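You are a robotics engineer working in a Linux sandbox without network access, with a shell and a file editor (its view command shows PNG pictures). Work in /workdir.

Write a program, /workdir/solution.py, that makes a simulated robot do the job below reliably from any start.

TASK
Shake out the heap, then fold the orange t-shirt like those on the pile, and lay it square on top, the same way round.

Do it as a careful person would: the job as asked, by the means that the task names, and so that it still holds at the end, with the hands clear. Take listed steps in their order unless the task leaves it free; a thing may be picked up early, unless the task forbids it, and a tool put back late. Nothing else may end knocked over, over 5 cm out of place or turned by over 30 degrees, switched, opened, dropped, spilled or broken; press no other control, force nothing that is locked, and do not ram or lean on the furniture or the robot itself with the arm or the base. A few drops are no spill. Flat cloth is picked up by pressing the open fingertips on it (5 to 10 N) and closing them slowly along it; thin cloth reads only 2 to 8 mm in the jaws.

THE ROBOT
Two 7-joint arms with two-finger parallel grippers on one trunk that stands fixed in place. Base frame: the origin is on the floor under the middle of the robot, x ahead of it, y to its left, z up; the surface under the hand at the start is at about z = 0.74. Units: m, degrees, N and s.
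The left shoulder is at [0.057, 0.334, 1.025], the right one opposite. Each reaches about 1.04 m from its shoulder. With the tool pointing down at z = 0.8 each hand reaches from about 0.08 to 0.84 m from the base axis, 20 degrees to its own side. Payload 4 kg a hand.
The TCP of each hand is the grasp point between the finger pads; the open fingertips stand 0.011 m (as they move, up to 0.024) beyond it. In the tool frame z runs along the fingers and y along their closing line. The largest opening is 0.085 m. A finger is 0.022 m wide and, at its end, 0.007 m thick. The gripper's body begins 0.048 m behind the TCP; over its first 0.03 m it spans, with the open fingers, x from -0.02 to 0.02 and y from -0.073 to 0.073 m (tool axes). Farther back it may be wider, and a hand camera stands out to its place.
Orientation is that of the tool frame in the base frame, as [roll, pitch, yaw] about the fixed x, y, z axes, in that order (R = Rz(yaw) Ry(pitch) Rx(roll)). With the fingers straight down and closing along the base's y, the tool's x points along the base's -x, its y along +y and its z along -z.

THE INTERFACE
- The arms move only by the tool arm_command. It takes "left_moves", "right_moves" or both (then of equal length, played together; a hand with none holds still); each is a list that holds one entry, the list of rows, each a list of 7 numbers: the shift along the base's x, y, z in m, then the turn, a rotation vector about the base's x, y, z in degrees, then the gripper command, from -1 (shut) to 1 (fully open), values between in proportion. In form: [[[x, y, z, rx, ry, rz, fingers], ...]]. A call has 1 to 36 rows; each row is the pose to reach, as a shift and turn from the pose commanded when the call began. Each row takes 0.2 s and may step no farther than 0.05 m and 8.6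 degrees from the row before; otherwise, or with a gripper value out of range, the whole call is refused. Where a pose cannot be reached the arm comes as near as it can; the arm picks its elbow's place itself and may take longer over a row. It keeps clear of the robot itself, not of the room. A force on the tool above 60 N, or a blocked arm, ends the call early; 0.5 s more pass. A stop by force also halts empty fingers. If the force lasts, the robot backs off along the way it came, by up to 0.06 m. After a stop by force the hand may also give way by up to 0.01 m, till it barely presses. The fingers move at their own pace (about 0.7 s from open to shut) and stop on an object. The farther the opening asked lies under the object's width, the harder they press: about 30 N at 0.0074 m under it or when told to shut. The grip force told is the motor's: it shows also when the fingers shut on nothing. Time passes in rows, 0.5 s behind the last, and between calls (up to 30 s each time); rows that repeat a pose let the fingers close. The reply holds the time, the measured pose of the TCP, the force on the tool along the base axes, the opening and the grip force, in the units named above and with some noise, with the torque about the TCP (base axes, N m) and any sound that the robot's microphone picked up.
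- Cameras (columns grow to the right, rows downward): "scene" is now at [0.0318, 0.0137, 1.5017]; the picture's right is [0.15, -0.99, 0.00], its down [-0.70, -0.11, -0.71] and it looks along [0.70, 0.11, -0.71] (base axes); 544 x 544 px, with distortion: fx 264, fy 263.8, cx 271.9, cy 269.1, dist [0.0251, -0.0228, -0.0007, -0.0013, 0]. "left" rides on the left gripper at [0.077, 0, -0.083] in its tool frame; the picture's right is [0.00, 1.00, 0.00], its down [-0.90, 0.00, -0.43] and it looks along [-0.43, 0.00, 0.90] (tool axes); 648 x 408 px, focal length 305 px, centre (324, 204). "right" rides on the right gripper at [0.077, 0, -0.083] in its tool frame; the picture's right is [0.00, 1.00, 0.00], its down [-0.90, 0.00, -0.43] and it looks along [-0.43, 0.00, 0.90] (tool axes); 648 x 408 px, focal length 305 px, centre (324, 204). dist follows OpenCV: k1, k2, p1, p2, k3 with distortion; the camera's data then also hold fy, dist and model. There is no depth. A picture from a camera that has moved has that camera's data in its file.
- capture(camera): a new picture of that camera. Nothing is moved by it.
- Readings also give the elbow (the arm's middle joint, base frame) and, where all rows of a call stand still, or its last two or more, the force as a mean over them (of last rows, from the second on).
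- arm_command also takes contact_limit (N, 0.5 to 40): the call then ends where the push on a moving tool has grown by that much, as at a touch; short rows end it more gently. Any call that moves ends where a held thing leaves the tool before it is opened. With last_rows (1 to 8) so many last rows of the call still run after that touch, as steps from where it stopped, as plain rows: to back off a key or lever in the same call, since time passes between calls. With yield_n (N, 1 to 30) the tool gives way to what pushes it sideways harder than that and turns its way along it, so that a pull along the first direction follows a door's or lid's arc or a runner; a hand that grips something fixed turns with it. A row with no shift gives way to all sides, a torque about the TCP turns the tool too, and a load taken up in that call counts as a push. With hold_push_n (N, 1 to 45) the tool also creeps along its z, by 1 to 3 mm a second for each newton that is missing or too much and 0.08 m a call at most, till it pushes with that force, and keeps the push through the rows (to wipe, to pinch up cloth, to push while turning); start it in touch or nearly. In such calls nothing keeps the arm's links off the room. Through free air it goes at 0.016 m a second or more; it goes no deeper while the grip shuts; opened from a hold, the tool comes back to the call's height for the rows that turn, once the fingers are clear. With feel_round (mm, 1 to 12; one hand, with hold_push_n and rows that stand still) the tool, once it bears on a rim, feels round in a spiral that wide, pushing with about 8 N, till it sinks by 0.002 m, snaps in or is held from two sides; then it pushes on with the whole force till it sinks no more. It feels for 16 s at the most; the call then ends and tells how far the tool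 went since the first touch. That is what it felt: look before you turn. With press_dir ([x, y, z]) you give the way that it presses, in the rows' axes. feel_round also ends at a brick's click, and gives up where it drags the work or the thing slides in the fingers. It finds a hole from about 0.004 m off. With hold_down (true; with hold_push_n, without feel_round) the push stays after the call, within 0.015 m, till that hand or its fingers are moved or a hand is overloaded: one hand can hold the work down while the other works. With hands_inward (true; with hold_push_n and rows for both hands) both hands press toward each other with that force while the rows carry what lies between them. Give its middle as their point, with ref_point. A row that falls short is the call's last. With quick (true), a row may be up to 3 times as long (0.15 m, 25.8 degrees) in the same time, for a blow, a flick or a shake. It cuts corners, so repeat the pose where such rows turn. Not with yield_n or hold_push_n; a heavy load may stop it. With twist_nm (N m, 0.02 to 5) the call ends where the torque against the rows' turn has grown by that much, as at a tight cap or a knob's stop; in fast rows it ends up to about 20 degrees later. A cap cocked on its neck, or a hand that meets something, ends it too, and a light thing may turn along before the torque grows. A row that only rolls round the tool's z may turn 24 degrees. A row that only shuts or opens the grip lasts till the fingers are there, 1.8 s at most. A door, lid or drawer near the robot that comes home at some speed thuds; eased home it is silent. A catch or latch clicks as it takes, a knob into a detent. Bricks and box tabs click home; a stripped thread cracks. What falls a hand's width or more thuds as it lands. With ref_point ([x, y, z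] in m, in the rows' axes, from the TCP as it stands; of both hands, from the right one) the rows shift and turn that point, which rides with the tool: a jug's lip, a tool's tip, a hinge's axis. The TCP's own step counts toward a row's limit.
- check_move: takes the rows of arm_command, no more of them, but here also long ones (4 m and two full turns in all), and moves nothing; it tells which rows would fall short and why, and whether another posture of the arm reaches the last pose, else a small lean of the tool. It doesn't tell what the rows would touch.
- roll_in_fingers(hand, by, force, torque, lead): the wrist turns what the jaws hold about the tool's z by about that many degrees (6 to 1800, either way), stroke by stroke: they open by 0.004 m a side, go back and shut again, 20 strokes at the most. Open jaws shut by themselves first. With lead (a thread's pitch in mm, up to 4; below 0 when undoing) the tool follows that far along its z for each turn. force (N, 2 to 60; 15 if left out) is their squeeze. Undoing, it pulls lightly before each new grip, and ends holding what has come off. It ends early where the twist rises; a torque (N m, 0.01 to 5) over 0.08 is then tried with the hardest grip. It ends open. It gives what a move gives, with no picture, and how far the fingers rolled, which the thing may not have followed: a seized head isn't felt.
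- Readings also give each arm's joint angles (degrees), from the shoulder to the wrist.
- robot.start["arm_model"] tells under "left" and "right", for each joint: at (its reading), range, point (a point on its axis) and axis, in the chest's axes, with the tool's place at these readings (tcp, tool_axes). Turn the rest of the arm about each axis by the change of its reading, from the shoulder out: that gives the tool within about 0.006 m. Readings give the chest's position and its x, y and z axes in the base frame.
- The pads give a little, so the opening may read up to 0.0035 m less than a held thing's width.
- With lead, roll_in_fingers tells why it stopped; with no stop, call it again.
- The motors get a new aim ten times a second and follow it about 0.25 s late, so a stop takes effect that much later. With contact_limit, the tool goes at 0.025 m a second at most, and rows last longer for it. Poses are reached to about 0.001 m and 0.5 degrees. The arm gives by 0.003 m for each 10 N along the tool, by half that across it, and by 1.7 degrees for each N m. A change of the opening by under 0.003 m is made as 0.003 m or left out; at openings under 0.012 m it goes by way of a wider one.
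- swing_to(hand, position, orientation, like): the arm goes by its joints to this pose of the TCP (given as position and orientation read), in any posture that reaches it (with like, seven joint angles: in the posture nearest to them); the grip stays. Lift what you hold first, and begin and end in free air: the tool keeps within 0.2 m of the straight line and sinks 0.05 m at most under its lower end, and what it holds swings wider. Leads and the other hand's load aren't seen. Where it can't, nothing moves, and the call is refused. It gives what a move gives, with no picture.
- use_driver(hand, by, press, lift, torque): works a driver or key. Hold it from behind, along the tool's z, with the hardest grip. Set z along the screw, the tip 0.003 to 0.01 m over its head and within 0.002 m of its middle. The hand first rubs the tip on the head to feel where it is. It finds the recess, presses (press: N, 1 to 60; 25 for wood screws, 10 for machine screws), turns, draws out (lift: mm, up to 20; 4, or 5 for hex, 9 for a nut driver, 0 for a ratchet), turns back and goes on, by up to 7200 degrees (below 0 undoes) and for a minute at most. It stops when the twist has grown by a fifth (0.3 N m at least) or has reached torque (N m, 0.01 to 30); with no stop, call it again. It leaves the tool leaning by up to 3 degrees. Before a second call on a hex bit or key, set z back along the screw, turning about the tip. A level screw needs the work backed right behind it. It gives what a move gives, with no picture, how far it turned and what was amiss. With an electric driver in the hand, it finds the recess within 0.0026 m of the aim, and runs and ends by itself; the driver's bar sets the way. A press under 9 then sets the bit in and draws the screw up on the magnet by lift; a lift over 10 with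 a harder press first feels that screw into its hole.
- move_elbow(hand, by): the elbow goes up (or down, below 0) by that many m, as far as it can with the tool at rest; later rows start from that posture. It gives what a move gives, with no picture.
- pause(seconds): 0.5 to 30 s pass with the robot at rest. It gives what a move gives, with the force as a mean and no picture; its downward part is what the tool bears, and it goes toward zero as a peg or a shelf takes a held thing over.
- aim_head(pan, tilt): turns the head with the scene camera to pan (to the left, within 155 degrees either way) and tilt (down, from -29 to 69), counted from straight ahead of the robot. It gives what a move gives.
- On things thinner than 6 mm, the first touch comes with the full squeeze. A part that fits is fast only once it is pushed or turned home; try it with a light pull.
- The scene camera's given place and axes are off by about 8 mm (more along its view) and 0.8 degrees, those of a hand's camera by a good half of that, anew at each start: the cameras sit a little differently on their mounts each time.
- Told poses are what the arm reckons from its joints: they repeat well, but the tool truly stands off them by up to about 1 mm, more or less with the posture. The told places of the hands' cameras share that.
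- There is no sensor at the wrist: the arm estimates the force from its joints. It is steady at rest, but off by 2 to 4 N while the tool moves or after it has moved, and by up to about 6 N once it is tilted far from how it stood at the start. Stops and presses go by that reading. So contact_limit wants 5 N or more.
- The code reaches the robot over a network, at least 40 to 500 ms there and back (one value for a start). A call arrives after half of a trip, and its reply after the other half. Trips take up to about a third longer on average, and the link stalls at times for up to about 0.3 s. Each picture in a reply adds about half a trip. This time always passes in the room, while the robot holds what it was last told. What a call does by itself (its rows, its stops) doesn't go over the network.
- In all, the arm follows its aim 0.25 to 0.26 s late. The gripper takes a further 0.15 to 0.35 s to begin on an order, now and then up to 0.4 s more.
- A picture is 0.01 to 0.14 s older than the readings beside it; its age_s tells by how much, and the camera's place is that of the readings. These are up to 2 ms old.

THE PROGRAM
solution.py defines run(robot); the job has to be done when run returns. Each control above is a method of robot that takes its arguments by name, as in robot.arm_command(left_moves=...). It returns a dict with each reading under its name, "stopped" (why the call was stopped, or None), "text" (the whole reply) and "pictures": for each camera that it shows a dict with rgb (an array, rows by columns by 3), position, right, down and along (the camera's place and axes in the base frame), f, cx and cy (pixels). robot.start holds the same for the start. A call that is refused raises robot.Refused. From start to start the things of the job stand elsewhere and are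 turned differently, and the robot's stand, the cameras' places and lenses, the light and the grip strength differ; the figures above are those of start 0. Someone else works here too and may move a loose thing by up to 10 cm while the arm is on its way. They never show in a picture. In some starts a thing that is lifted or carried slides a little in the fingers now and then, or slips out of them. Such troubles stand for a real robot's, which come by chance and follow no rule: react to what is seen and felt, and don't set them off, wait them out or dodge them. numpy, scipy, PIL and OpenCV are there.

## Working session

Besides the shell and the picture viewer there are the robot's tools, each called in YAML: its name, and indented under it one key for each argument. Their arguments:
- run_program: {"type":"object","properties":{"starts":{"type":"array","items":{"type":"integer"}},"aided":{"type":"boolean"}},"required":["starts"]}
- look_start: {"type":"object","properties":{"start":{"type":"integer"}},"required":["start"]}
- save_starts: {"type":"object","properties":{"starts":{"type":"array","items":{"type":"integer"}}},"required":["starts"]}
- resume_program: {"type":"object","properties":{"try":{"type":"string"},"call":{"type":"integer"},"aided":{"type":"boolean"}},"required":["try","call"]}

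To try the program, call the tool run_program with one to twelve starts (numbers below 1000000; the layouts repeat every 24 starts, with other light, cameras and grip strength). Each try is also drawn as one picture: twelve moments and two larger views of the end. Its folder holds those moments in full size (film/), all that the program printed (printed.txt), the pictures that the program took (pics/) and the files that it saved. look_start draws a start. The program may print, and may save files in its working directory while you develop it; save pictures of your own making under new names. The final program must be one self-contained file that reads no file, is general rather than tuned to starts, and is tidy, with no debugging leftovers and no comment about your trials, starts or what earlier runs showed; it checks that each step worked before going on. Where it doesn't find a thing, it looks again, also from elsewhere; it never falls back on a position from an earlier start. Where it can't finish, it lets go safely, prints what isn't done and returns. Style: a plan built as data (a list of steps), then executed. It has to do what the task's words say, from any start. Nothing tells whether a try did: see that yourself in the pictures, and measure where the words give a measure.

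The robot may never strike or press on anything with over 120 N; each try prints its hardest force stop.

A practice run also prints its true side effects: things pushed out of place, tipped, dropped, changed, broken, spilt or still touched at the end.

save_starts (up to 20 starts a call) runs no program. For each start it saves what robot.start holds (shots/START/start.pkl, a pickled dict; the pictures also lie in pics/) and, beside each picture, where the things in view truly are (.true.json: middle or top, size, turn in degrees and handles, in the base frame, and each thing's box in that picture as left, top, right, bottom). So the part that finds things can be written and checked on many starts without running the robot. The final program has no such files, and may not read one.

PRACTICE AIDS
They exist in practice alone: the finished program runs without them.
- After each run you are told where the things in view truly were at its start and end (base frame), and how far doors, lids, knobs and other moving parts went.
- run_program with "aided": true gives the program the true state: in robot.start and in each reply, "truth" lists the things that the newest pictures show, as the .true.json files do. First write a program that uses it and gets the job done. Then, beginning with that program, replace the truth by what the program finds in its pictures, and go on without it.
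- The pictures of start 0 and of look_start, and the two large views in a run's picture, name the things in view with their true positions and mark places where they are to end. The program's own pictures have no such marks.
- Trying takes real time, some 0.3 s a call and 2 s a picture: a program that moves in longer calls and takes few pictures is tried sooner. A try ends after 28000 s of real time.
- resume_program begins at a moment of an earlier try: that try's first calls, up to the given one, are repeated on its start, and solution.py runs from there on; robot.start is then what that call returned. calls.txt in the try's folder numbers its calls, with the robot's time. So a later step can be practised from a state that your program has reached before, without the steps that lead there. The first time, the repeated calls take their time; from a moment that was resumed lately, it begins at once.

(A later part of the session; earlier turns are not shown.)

```bash
cd /workdir; cat vw.py lg.py; cat /tmp/v5.py /tmp/mkD.py ld.py; ls runs | tr '\n' ' '
```

```text
"""vw.py run_glob tags [mode] [cols]: tiles of the scene pictures at tagged moments; tag:r = raw crop"""
import sys,re,glob,pickle,os; sys.path.insert(0,'/workdir')
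from tl import *
for f in 'a_motion b_vision'.split(): exec(open(f'/workdir/src/{f}.py').read())
runs=[d for g in sys.argv[1].split(',') for d in sorted(glob.glob('/workdir/runs/'+g),key=lambda d:int(re.search(r'start(\d+)',d).group(1)))]
tags=sys.argv[2].split(','); cols=int(sys.argv[3]); res=float(sys.argv[4]) if len(sys.argv)>4 else 0.002
ims=[]
for d in runs:
    J=pickle.load(open(d+'/job.pkl','rb')); L=open(d+'/log.txt').read().split('\n'); files=sorted(glob.glob(d+'/pics/*_scene.png'))
    for i,l in enumerate(L):
        m=re.search(r'\] #(\d+) pic(\d+) (\w+)',l)
        if not m: continue
        for t in tags:
            if t.split(':')[0]!=m.group(3): continue
            allp=sorted(f for f in glob.glob(d+'/pics/*.png') if not os.path.basename(f).startswith('000'))
            f=allp[int(m.group(2))-1+(not glob.glob(d+'/pics/000*'))]; p=load(f); cam=f[:-4].split('_')[-1]; p=remounted(p,J['mounts'][cam])
            T=eval(L[i+1][6:]) if L[i+1].startswith('    T') else {}
            if t.endswith(':r'):
                c=project(p,T.get('centre',T.get('neck',[0.55,J['middle'],0.9]))) if 0 else project(p,np.mean(T['own_corners'],0) if T else [0.55,J['middle'],0.95])
                x,y=np.clip(np.int32(c)-110,0,544-220); im=cv2.resize(p['rgb'][y:y+220,x:x+220],None,fx=0.0027/res,fy=0.0027/res,interpolation=cv2.INTER_CUBIC)
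            else:
                if t.endswith(':p'): c=J['pile']['centre']; xr=(c[0]-.2,c[0]+.2); yr=(c[1]-.2,c[1]+.2); z=0.79; r=res*0.4/0.6
                else: xr=(J["near"]-0.06,J["near"]+0.54); yr=(J['middle']-.33,J['middle']+.33); z=0.745; r=res
                im=ortho(p,z,xr,yr,r)
                for k,q in enumerate(T.get('own_corners',[])+([T['neck']] if T else [])):
                    cv2.circle(im,(int((yr[1]-q[1])/r),int((xr[1]-q[0])/r)),3,[(0,255,0),(0,255,0),(0,120,255),(0,120,255),(255,255,255)][k],-1)
            ims.append(lab(im,f"{d.split('start')[1]} {m.group(3)} #{m.group(1)} {T.get('lies_open','')}"))
save('/workdir/view/a.png',tile(ims,cols))
import sys,glob,re
for d in sorted(glob.glob('/workdir/runs/'+sys.argv[1]),key=lambda d:int(re.search(r'start(\d+)',d).group(1))):
    out=[]
    for l in open(d+'/log.txt'):
        l=l.rstrip(); m=re.match(r'\[ *\d+s clk ([\d.]+)\] (.*?) l:',l)
        if m:
            t=m.group(2)
            if t.startswith('=='): out.append(f"{t.split()[2]}@{float(m.group(1)):.0f}{t.split()[1]}")
            elif t.startswith('SETBACK'): out.append('!!'+t[8:70])
            elif t.startswith('stretch'): out.append('s'+t[8:]+('*' if 'stopped' in l else ''))
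            elif t.startswith('end'): out.append(f'END@{m.group(1)}')
        elif l.startswith('layout'): w=l.split(); out.append(f"[{float(w[1]):.0f}° a{float(w[2]):.3f}{'' if w[3]=='None' else ' P'}]")
        elif l.startswith('tips'): out.append(('hem' if l.split()[1]=='0' else 'side')+l.split()[-1][1:4])
        elif l.startswith(('   seam','   length')): out.append(re.sub(r'\s+',' ',l.strip()))
        elif l.startswith(('OUT','Trace')) or 'Error' in l: out.append(l)
    print(d.split('/')[-1],' '.join(out[2:]))
import sys,time; sys.path.insert(0,'/workdir')
import ld
from ld import *
out=[]; ld.log=lambda *a:out.append(' '.join(f'{x:.3f}' if isinstance(x,float) else str(x) for x in a))
D=pickle.load(open(sys.argv[1],'rb')); ims=[]
for d in D[eval('slice('+(sys.argv[2] if len(sys.argv)>2 else 'None')+')')]:
    T=d['T']; H=np.array(T['own_corners'][:2])[:,:2]; ta=heading(np.array(T['neck'][:2])-H.mean(0))
    s=shirt_in(d['J'],d['p']); L=Layout(s,direction(90*round(ta/90))); out.clear()
    hem=L.hem()
    try: sd=L.side(); sd=sd and [sd[0],s.walk(sd[2],0.11,L.left)]
    except Setback: sd=None
    if hem or sd or len(out)>1: print(d['n'],f'a{s.area:.3f} up{heading(L.up):.0f}/{ta:.0f}','HEM' if hem else '','SIDE' if sd else '',*out)
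    ims.append(draw(d['n'],d['J'],d['p'],None,s.outline[s.corners()][:0],0.0033,[l for l in (hem,sd) if l]))
    xr=(d['J']['near']-0.06,d['J']['near']+0.58); yr=(d['J']['middle']-.33,d['J']['middle']+.33)
    for q in s.outline[s.corners()]: cv2.circle(ims[-1],(int((yr[1]-q[1])/0.0033),int((xr[1]-q[0])/0.0033)),2,(0,255,0),-1)
save('/workdir/view/a.png',tile(ims,10))
import sys; sys.path.insert(0,'/workdir')
from ld import *
D=[dict(n=n,J=J,p=p,T=T) for n,J,p,T in moments(sys.argv[1],'laid')]
pickle.dump(D,open(sys.argv[2],'wb')); print(len(D))
"""offline loader: shirts(runglob, tag) yields (name, job-like, picture, truth)"""
import sys,re,glob,pickle,os; sys.path.insert(0,'/workdir')
from tl import *
for f in 'a_motion b_vision c_find'.split(): exec(open(f'/workdir/src/{f}.py').read())
def moments(globs,tags):
    runs=[d for g in globs.split(',') for d in sorted(glob.glob('/workdir/runs/'+g),key=lambda d:int(re.search(r'start(\d+)',d).group(1)))]
    for d in runs:
        if not os.path.exists(d+'/job.pkl'): continue
        J=pickle.load(open(d+'/job.pkl','rb')); L=open(d+'/log.txt').read().split('\n')
        allp=sorted(f for f in glob.glob(d+'/pics/*.png') if not os.path.basename(f).startswith('000'))
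        for i,l in enumerate(L):
            m=re.search(r'\] #(\d+) pic(\d+) (\w+)',l)
            if m and m.group(3) in tags.split(','):
                f=allp[int(m.group(2))-1+(not glob.glob(d+'/pics/000*'))]; cam=f[:-4].split('_')[-1]
                p=dict(remounted(load(f),J['mounts'][cam]),camera=cam)
                T=eval(L[i+1][6:]) if L[i+1].startswith('    T') else {}
                yield f"{d.split('/')[-1].replace('_start','.')}#{m.group(1)}",J,p,T
def shirt_in(J,p,h=0.004):
    b=J['pile']; pile=Box(b['centre'],b['up'],b['width'],b['length'])
    return [q for q in patches(top_view(p,h),without=pile,least=0.002) if abs(q.centre[1]-J['middle'])<0.5][0]
def draw(name,J,p,T,pts=(),r=0.002,lines=()):
    xr=(J['near']-0.06,J['near']+0.58); yr=(J['middle']-.33,J['middle']+.33); im=ortho(p,0.744,xr,yr,r)
    px=lambda q:(int((yr[1]-q[1])/r),int((xr[1]-q[0])/r))
    if T: cv2.circle(im,px(T['neck']),2,(255,255,255),-1)
    for l in lines: cv2.polylines(im,[np.int32([px(q) for q in l])],False,(0,255,255),1)
    for k,q in enumerate(pts): cv2.circle(im,px(q),3,[(0,255,0),(0,120,255),(255,255,0),(255,0,255),(0,0,0)][k%5],-1)
    return lab(im,name)
002_start1 004_start0 005_start0 005_start1 005_start2 005_start3 006_start0 006_start1 006_start10 006_start11 006_start2 006_start3 006_start4 006_start5 006_start6 006_start7 006_start8 006_start9 007_start4 008_start1 008_start13 008_start19 008_start8 009_start0 009_start1 009_start10 009_start13 009_start17 009_start2 009_start21 009_start23 009_start3 009_start5 009_start7 009_start8 010_start10 010_start3 011_start0 011_start1 011_start10 011_start13 011_start16 011_start2 011_start21 011_start23 011_start3 011_start5 011_start7 011_start8 012_start8 013_start8 014_start0 014_start12 014_start14 014_start15 014_start16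 014_start18 014_start2 014_start20 014_start21 014_start22 014_start23 014_start4 015_start8 016_start0 016_start13 016_start15 016_start16 016_start2 016_start21 016_start22 016_start23 016_start4 016_start5 016_start7 016_start8 
```

```bash
cd /workdir; cat mrun.py mock.py; cat /tmp/v4.py; sed -n '/def pick_up/,/def open_out/p' src/old2/f_steps.py
```

```text
import sys,pickle; sys.path.insert(0,'/workdir')
from mock import *
import os; os.chdir('/tmp')
exec(open('/workdir/solution.py').read())
V=len(sys.argv)>2
def log(*a):
    if V: print('     ',*a)
note=snap=truth=budget=lambda *a:None
def patch(poly,mark=None,clip=0):
    p=dict(S['pictures']['scene'],camera='scene'); sh=top_view(p); sh.seen[:]=True; sh.rgb[:]=120
    px=lambda P:np.int32(np.round((sh.origin[:2]-P)/sh.cell))[:,::-1]
    cv2.fillPoly(sh.rgb,[px(poly)],(200,80,20)); sh.rgb[sh.places[...,0]<clip]=120
    if mark is not None: cv2.circle(sh.rgb,px(mark[None])[0].tolist(),12,(40,30,30),-1)
    return patches(sh)[0]
def placed(a,b,A,B,pat=PATTERN):
    "pattern with its points a,b on the line A,B (middles together)"
    a,b,A,B=map(np.array,(a,b,A,B)); t=np.radians(heading(B-A)-heading(b-a)); R=np.array([[np.cos(t),-np.sin(t)],[np.sin(t),np.cos(t)]])
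    f=lambda P:(P-(a+b)/2)@R.T+(A+B)/2
    return f(pat),f(PRINT)
def sim(s):
    _,f,px,py,yaw=pickle.load(open('/workdir/layouts.pkl','rb'))[s]
    r=Mock(); job=Job(r); job.picture=lambda c:dict(S['pictures']['scene'],camera='scene'); job.others=[]
    note_pile(job,Box([px,py],direction(yaw),0.205,0.235)); job.front=f; n=job.near=max(f+0.04,0.27); m=job.middle=job.pile_edge-0.325
    global find_pile; find_pile=lambda *a:None
    for h in HANDS: job.arms.unwind(h)
    L,R=[n-.01,m+.2],[n-.01,m-.2]
    fp=placed([-.22,-.18],[.22,0.0],L,R); first=patch(fp[0],None,n-.01); first2=patch(*fp,n-.01)
    hem=placed([-.22,.18],[-.22,-.18],L,R); side=placed([-.22,-.18],[.125,-.285],L,R)
    op=job.pinch
    def pinch(p): op(p); r.report(f'{s} pinch'); V and print('    ',{h:(np.round(job.arms.tips(h),2),round(job.arms.yaw(h)),np.round(job.arms.axes(h)[:,2],2)) for h in HANDS})
    job.pinch=pinch; osd=job.set_down
    def sd(*a): osd(*a); r.report(f'{s} down')
    job.set_down=sd; r.reset()
    for seq in ([first,patch(*hem)],[first2,patch(hem[0]),patch(side[0]),patch(*side)]):
        job.up=direction(-90); job.hold=BY_TIPS; it=iter(seq); job.shirt=lambda *a:next(it); open_out(job); print('S3'); fold_first_side(job)
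    P=PATTERN[:,::-1]*[1,-1]+[n+.106-.015,m]
    print('S4'); job.shirt=lambda *a:patch(P,None,n-.015); fold_second_side(job)
    strip=np.array([n-0.015,m+.225])+np.array([[0,0],[0.21,0],[0.21,0.44],[0.17,0.455],[0.04,0.455],[0,0.44]])*[1,-1]
    print('S5'); seq=iter([patch(strip),patch(strip+[0,0.22])]); job.shirt=lambda *a:next(seq); fold_in_half(job)
    print('S6'); pk=strip+[0,0.22]; pk[:2,1]-=0.21; job.shirt=lambda *a:patch(pk); stack(job)
for s in eval(sys.argv[1]):
    try: sim(s)
    except Setback as e: print(s,'SETBACK',e)
import numpy as np, sys
sys.path.insert(0,'/workdir')
from kin import M, CH, S, fk as _fk, ik
from scipy.spatial.transform import Rotation as Rot
def rod(a,t):
    K=np.array([[0,-a[2],a[1]],[a[2],0,-a[0]],[-a[1],a[0],0]]); return np.eye(3)+np.sin(t)*K+(1-np.cos(t))*K@K
MM={h:{k:np.array(v,float) for k,v in M[h].items() if k in('point','axis','at','tcp','tool_axes','range')} for h in('left','right')}
def fkj(h,q):
    m=MM[h]; R=np.eye(3); t=np.zeros(3); P=[];A=[]
    for i in range(7):
        p=m['point'][i]; P.append(R@p+t+CH); A.append(R@m['axis'][i])
        Ri=rod(m['axis'][i]/np.linalg.norm(m['axis'][i]),np.radians(q[i]-m['at'][i])); t=t+R@(p-Ri@p); R=R@Ri
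    x=R@m['tcp']+t+CH; P=np.array(P);A=np.array(A)
    return x,R@m['tool_axes'].T,P,np.vstack([np.cross(A,x-P).T,A.T])
def track(h,q,p,R):
    lo,hi=MM[h]['range'].T; q=q.copy()
    for it in range(30):
        x,Q,P,J=fkj(h,q); e=np.r_[p-x,Rot.from_matrix(R@Q.T).as_rotvec()]
        if np.linalg.norm(e)<3e-4: break
        d=J.T@np.linalg.solve(J@J.T+2e-4*np.eye(6),e); d*=min(1,0.06/np.abs(d).max())
        q=np.clip(q+np.degrees(d),lo,hi)
    return q,np.linalg.norm(e[:3]),P,x,Q
class Mock:
    class Refused(Exception): pass
    def __init__(s):
        s.q={h:np.array(S[h+'_joint angles'],float) for h in('left','right')}; s.g={h:0.085 for h in s.q}; s.clock=0; s.reset(); s.start=s.reply()
    def reset(s): s.lo={h:np.full(7,999.) for h in s.q}; s.hi={h:np.full(7,-999.) for h in s.q}; s.err=0; s.near=9; s.rad=9
    def reply(s):
        r={'clock':s.clock,'stopped':None,'text':''}
        for h,q in s.q.items():
            x,Q,P,J=fkj(h,q); r[h+'_position']=x; r[h+'_orientation']=Rot.from_matrix(Q).as_euler('xyz',degrees=True); r[h+'_force']=[0,0,0]
            r[h+'_finger_gap']=max(s.g[h],0.003); r[h+'_joint angles']=q.copy(); r[h+'_elbow']=P[3]
        return r
    def body(s,h):
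        x,Q,P,J=fkj(h,s.q[h]); z=Q[:,2]
        pts=[(p,0.047) for a,b in((P[1],P[3]),(P[3],P[5]),(P[5],x-0.1*z)) for p in np.linspace(a,b,8)]
        pts+=[(x-0.063*z+k*Q[:,1],0.022) for k in(-.05,0,.05)]+[(x+Q@[0.077,k,-0.095],0.02) for k in (-.03,0,.03)]+[(x,0.015)]
        return np.array([p for p,r in pts]),np.array([r for p,r in pts])
    def arm_command(s,left_moves=None,right_moves=None,**k):
        mv={h:m[0] for h,m in(('left',left_moves),('right',right_moves)) if m}; o={h:fkj(h,s.q[h])[:2] for h in mv}
        for i in range(len(next(iter(mv.values())))):
            for h in mv:
                r=mv[h][i]; s.q[h],e,*_=track(h,s.q[h],o[h][0]+r[:3],Rot.from_rotvec(r[3:6],degrees=True).as_matrix()@o[h][1]); s.g[h]=(r[6]+1)/2*0.085
                if e>0.01 and s.err<=0.01: print('   short',h,np.round(o[h][0]+r[:3],2),np.round(s.q[h]),np.round((Rot.from_rotvec(r[3:6],degrees=True).as_matrix()@o[h][1])[:,2],2))
                s.err=max(s.err,e); s.lo[h]=np.minimum(s.lo[h],s.q[h]); s.hi[h]=np.maximum(s.hi[h],s.q[h])
            (a,ra),(b,rb)=s.body('left'),s.body('right')
            D=np.linalg.norm(a[:,None]-b[None],axis=2)-ra[:,None]-rb[None]
            if D.min()<0.02 and s.near>=0.02: i_,j_=np.unravel_index(D.argmin(),D.shape); print('   near',i_,j_,np.round(a[-1],2),np.round(b[-1],2),np.round(a[i_],2))
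            s.near=min(s.near,(np.linalg.norm(a[:,None]-b[None],axis=2)-ra[:,None]-rb[None]).min())
            s.rad=min(s.rad,np.linalg.norm(np.vstack([a,b])[:,:2],axis=1).min()); s.clock+=0.2
        s.clock+=0.7; return s.reply()
    def swing_to(s,hand,position,orientation,like):
        s.q[hand],e=ik(hand,np.array(position),Rot.from_euler('xyz',orientation,degrees=True).as_matrix(),np.array(like,float),w=3e-3); s.clock+=3; return s.reply()
    def pause(s,seconds): return s.reply()
    def report(s,tag):
        f=lambda h:' '.join(f'{s.lo[h][i]:.0f}:{s.hi[h][i]:.0f}' for i in range(7)) if s.lo[h][0]<900 else '-'
        print(f'{tag:10s} err{s.err*1000:3.0f} near{s.near:.3f} rad{s.rad:.2f} L {f("left")} | R {f("right")}'); s.reset()
exec(open('/workdir/mrun.py').read().split('def sim')[0])
for s in (8,21,16,5):
    _,f,px,py,yaw=pickle.load(open('/workdir/layouts.pkl','rb'))[s]
    r=Mock(); job=Job(r); job.picture=lambda c:dict(S['pictures']['scene'],camera='scene'); job.others=[]
    note_pile(job,Box([px,py],direction(yaw),0.205,0.235)); job.front=f; n=job.near=max(f+0.04,0.27); m=job.middle=job.pile_edge-0.325
    for h in HANDS: job.arms.unwind(h)
    r.reset()
    for dx,dy in((0.36,-0.03),(0.25,-0.12)):
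        c=np.array([f+dx,job.pile_edge+dy-0.12]); hp=patch(c+np.array([[0,.12],[.08,0],[0,-.08],[-.08,0]]))
        job.up=np.zeros(2); job.shirt=lambda *a:hp; pick_up(job); r.report(f'{s} pick'); print(job.arms.yaw('right'))
        tp=patch(np.array([max(f+.26,.5),m])+np.array([[0,.13],[.06,0],[0,-.15],[-.06,0]])); job.shirt=lambda *a:tp; shake_out(job); r.report(f'{s} shake')
def pick_up(job):
    """Get the shirt into one hand, by a tip."""
    if len(job.holding()) == 1 and job.hold:
        return
    job.let_go(HANDS)
    job.park()
    heap = job.shirt(job.picture("scene"), 0.02)
    offsets = heap.outline - heap.centre
    best = np.argmax(np.linalg.norm(offsets, axis=1) + 0.3 * offsets[:, 1])
    hand = "left" if heap.outline[best][1] > job.middle - 0.1 else "right"
    job.take_tip(hand, heap.outline[best], unit(offsets[best]))
    job.hem_hand = hand if job.hold == "side" else OTHER[hand]


def shake_out(job):
    """Shake the shirt in one hand, trail it over the table and take its far tip in the other."""
    hand = job.holding()[0]
    side, free = SIDE[hand], OTHER[hand]
    x = max(job.front + 0.26, 0.5)
    start, end = (job.middle - 0.06, job.middle + 0.38) if hand == "left" else (job.middle + 0.18, job.middle - 0.28)
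    if job.arms.aim[free][0][2] < HOME[free][2] - 0.01 or job.arms.opening[free] < WIDE:
        job.park([free])
    job.go({hand: grip_pose(np.maximum(job.arms.tips(hand), [-1, -1, TABLE + 0.18]), job.arms.yaw(hand))},
           {hand: grip_pose(above([x, start], 0.6), 30 * side)})
    job.shake([hand])
    job.arms.wait(0.8)
    job.go({hand: grip_pose(above([x, start + 0.72 * (end - start)], 0.28), 50 * side)},
           {hand: grip_pose(above([x, end], 0.24), 50 * side)}, step=0.035)
    tail = job.shirt(job.picture("scene"), 0.01)
    truth(job, "trail")
    offsets = tail.outline - [x, end]
    far = np.argmax(np.linalg.norm(offsets, axis=1) * (side * offsets[:, 1] < 0))
    job.take_tip(free, tail.outline[far], unit(offsets[far]))
    job.hold, job.hem_hand = ("diagonal", hand) if job.hem_hand == hand or job.hold == "hem" else ("slant", free)


def open_out(job):
```

```bash
cd /workdir; python vw.py '014_*' laid 10 0.0033; python lg.py '014_*' 2>&1 | cut -c1-400
```

```text
014_start0 shake_out@72#34 open_out@95#43 s s* s* s* !!the right hand fell short END@238.9
014_start2 shake_out@73#34 open_out@98#43 s s* s* s* s* s* !!the right hand fell short END@251.9
014_start4 shake_out@72#34 open_out@94#43 s s* s* s* !!the right hand fell short END@239.9
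014_start12 shake_out@67#34 open_out@87#43 s !!the cloth slipped out of the fingers pick_up@130#59 shake_out@130#59 open_out@155#69 s s* !!the cloth lies out of reach pick_up@216#93 shake_out@216#93 END@242.0
014_start14 shake_out@73#34 open_out@96#43 s s* !!the cloth slipped out of the fingers pick_up@144#60 shake_out@144#60 open_out@170#70 s* !!the cloth slipped out of the fingers pick_up@215#86 shake_out@215#86 END@241.3
014_start15 shake_out@79#34 open_out@103#43 s s* s* s* s* fold_first_side@292#117 fold_second_side@327#129 fold_in_half@345#137 stack@369#146 END@408.7
014_start16 shake_out@69#34 open_out@90#43 s s* s* s* s* !!the right hand fell short END@230.7
014_start18 shake_out@81#34 open_out@105#43 s* s* !!the cloth slipped out of the fingers pick_up@159#60 shake_out@159#60 open_out@189#70 s s* s s* s* s* s* s* s* !!the shirt did not come to lie flat END@567.4
014_start20 shake_out@74#34 open_out@97#43 s* s* s* s* s* s* s* s* s* s* s* s* s* s* s* s* !!the shirt did not come to lie flat END@467.0
014_start21 shake_out@64#34 open_out@86#43 s* !!the shirt is still tangled pick_up@113#52 shake_out@125#60 open_out@146#69 s s* s* !!the right hand fell short END@257.4
014_start22 shake_out@63#34 open_out@84#43 s* s* s* s* s* s* s* s* s* s* !!the shirt did not come to lie flat END@406.2
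014_start23 shake_out@73#33 open_out@98#42 s s* s* s* s* s* s* s* s* fold_first_side@383#153 s fold_second_side@414#165 fold_in_half@434#173 stack@459#182 END@499.5
```

View /workdir/view/a.png

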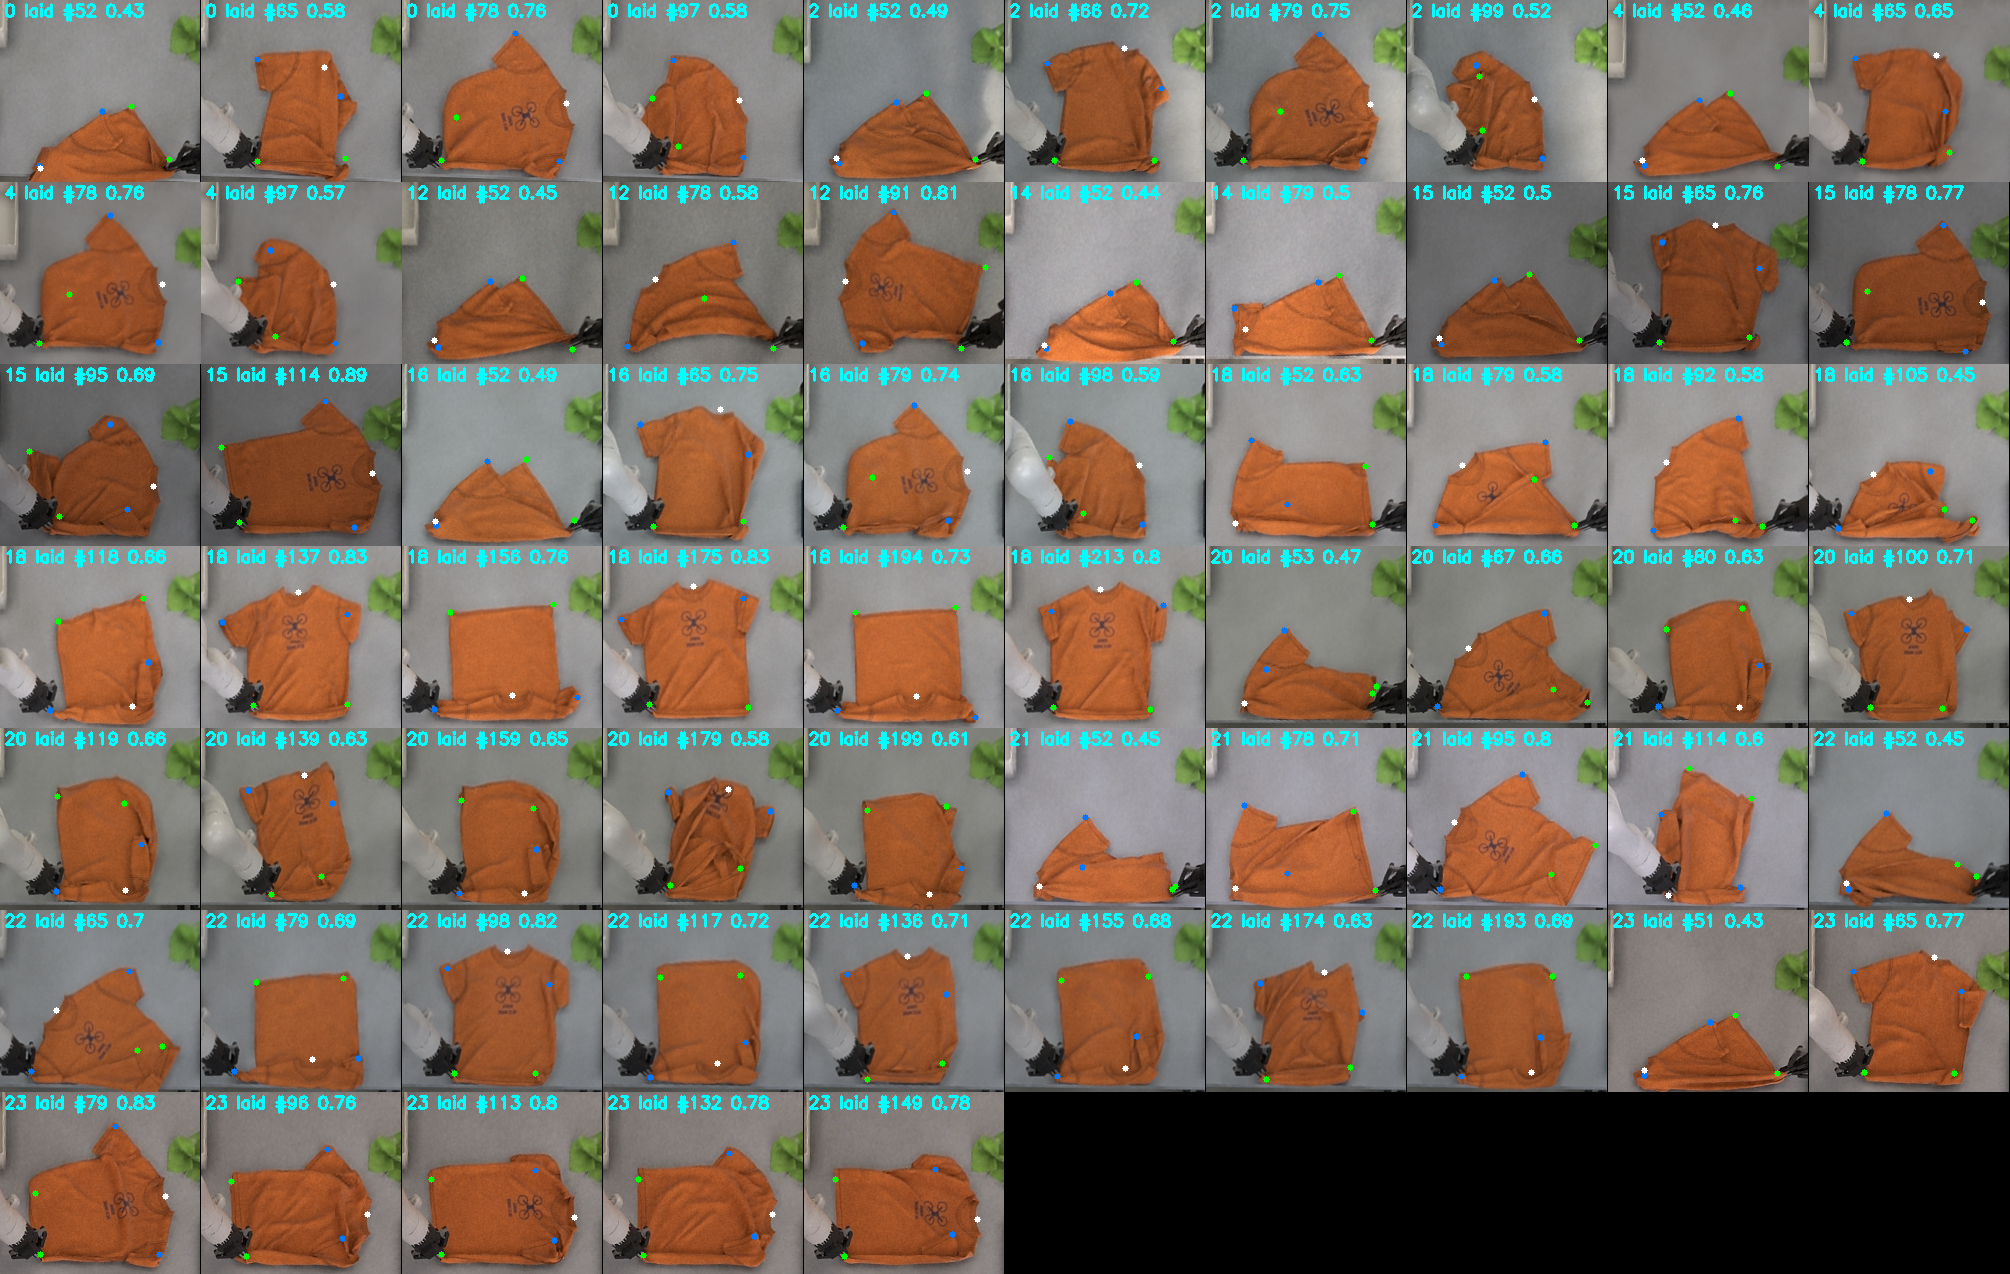

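```bash
cd /workdir; python vw.py '011_*,016_*' laid 12 0.004; python lg.py '016_*' 2>&1 | cut -c1-300
```

```text
016_start0 shake_out@70#31 s0.450 open_out@119#49 [-48° a0.084] hem.40 [36° a0.084] hem.44 [-90° a0.081] hem.19 !!#72 the shirt is still tangled pick_up@182#75 shake_out@192#80 s0.450 open_out@239#98 [36° a0.103] hem.46 [36° a0.102] hem.45 OUT OF TIME
016_start2 shake_out@70#31 s0.449 open_out@121#49 [-48° a0.086] hem.09 !!#50 the shirt is still tangled pick_up@126#53 shake_out@136#58 s0.449 open_out@187#76 [-102° a0.094] hem.21 !!#77 the shirt is still tangled pick_up@193#80 shake_out@203#85 s0.449 open_out@253#103 [-54° a0.102 P] hem.04 !!#104 
016_start4 shake_out@68#31 s0.449 open_out@118#49 [-78° a0.090] hem.09 !!#50 the shirt is still tangled pick_up@123#53 shake_out@134#58 s0.449 open_out@182#76 [-54° a0.109 P] hem.04 !!#77 the shirt is still tangled pick_up@187#80 shake_out@196#85 s0.450 open_out@251#104 [-54° a0.113 P] hem.04 !!#105
016_start5 shake_out@67#31 s0.450 open_out@118#49 [-78° a0.092] hem.10 !!#50 the shirt is still tangled pick_up@122#53 shake_out@131#58 s0.432* open_out@186#77 [-84° a0.092] hem.17 !!#78 the shirt is still tangled pick_up@190#81 shake_out@198#86 s0.418* open_out@254#105 [-102° a0.083] hem.17 !!#106 
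016_start7 shake_out@61#30 s0.449 open_out@109#48 [-48° a0.084] hem.04 !!#49 the shirt is still tangled pick_up@113#52 shake_out@122#57 s0.448 open_out@168#75 [-96° a0.094] hem.20 !!#76 the shirt is still tangled pick_up@173#79 shake_out@182#84 s0.433* open_out@232#102 [-78° a0.119] hem.19 !!#103 th
016_start8 shake_out@64#31 s0.450 open_out@112#49 [-54° a0.085] hem.01 !!#50 the shirt is still tangled pick_up@116#53 shake_out@123#58 s0.265* open_out@169#76 [-162° a0.067] hem.29 s0.319 [-36° a0.085] hem.33 s0.319 [-42° a0.087] hem.33 s0.319 [-30° a0.084] hem.33 s0.319 [-30° a0.088] hem.33 OUT OF
016_start13 shake_out@59#30 s0.450 open_out@108#48 [-78° a0.081] hem.18 !!#49 the shirt is still tangled pick_up@112#52 shake_out@120#57 s0.340* open_out@166#75 [-90° a0.082] hem.16 !!#76 the shirt is still tangled pick_up@170#79 shake_out@180#84 s0.451 open_out@227#102 [-42° a0.103] hem.44 [-36° a0
016_start15 shake_out@76#31 s0.450 open_out@131#49 [-78° a0.083] hem.08 !!#50 the shirt is still tangled pick_up@136#53 shake_out@147#58 s0.434* open_out@200#76 [-90° a0.090] hem.18 !!#77 the shirt is still tangled pick_up@205#80 shake_out@216#85 s0.430* open_out@271#103 OUT OF TIME
016_start16 shake_out@67#31 s0.449 open_out@116#49 [-54° a0.083] hem.01 !!#50 the shirt is still tangled pick_up@120#53 shake_out@128#58 s0.447 open_out@175#76 [-96° a0.095] hem.19 !!#77 the shirt is still tangled pick_up@179#80 shake_out@189#85 s0.255* open_out@236#103 [-24° a0.045] hem.29 s0.319 [
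016_start21 shake_out@63#31 s0.450 open_out@112#49 [-48° a0.084] hem.06 !!#50 the shirt is still tangled pick_up@115#53 shake_out@123#58 s0.410* open_out@172#76 [-48° a0.060] hem.03 !!#77 the shirt is still tangled pick_up@176#80 shake_out@183#85 s0.408* open_out@233#103 [-96° a0.099] hem.20 !!#104 
016_start22 shake_out@62#31 s0.451 open_out@110#49 [-48° a0.084] hem.37 [18° a0.082] hem.44 [-90° a0.086] hem.22 s0.212* [0° a0.108] side.44 [-96° a0.111] side.30 s0.388 !!#106 the shirt did not come to lie flat pick_up@260#109 OUT OF TIME
016_start23 shake_out@69#30 s0.450 open_out@122#48 [-102° a0.098] hem.22 s0.216* [6° a0.125 P] seam 0.0009 neck None side.39 s0.391 [-66° a0.137] side.32 s0.390 [-72° a0.139] side.18 !!#87 the shirt is still tangled pick_up@239#90 shake_out@250#95 s0.452 open_out@301#113 OUT OF TIME
```

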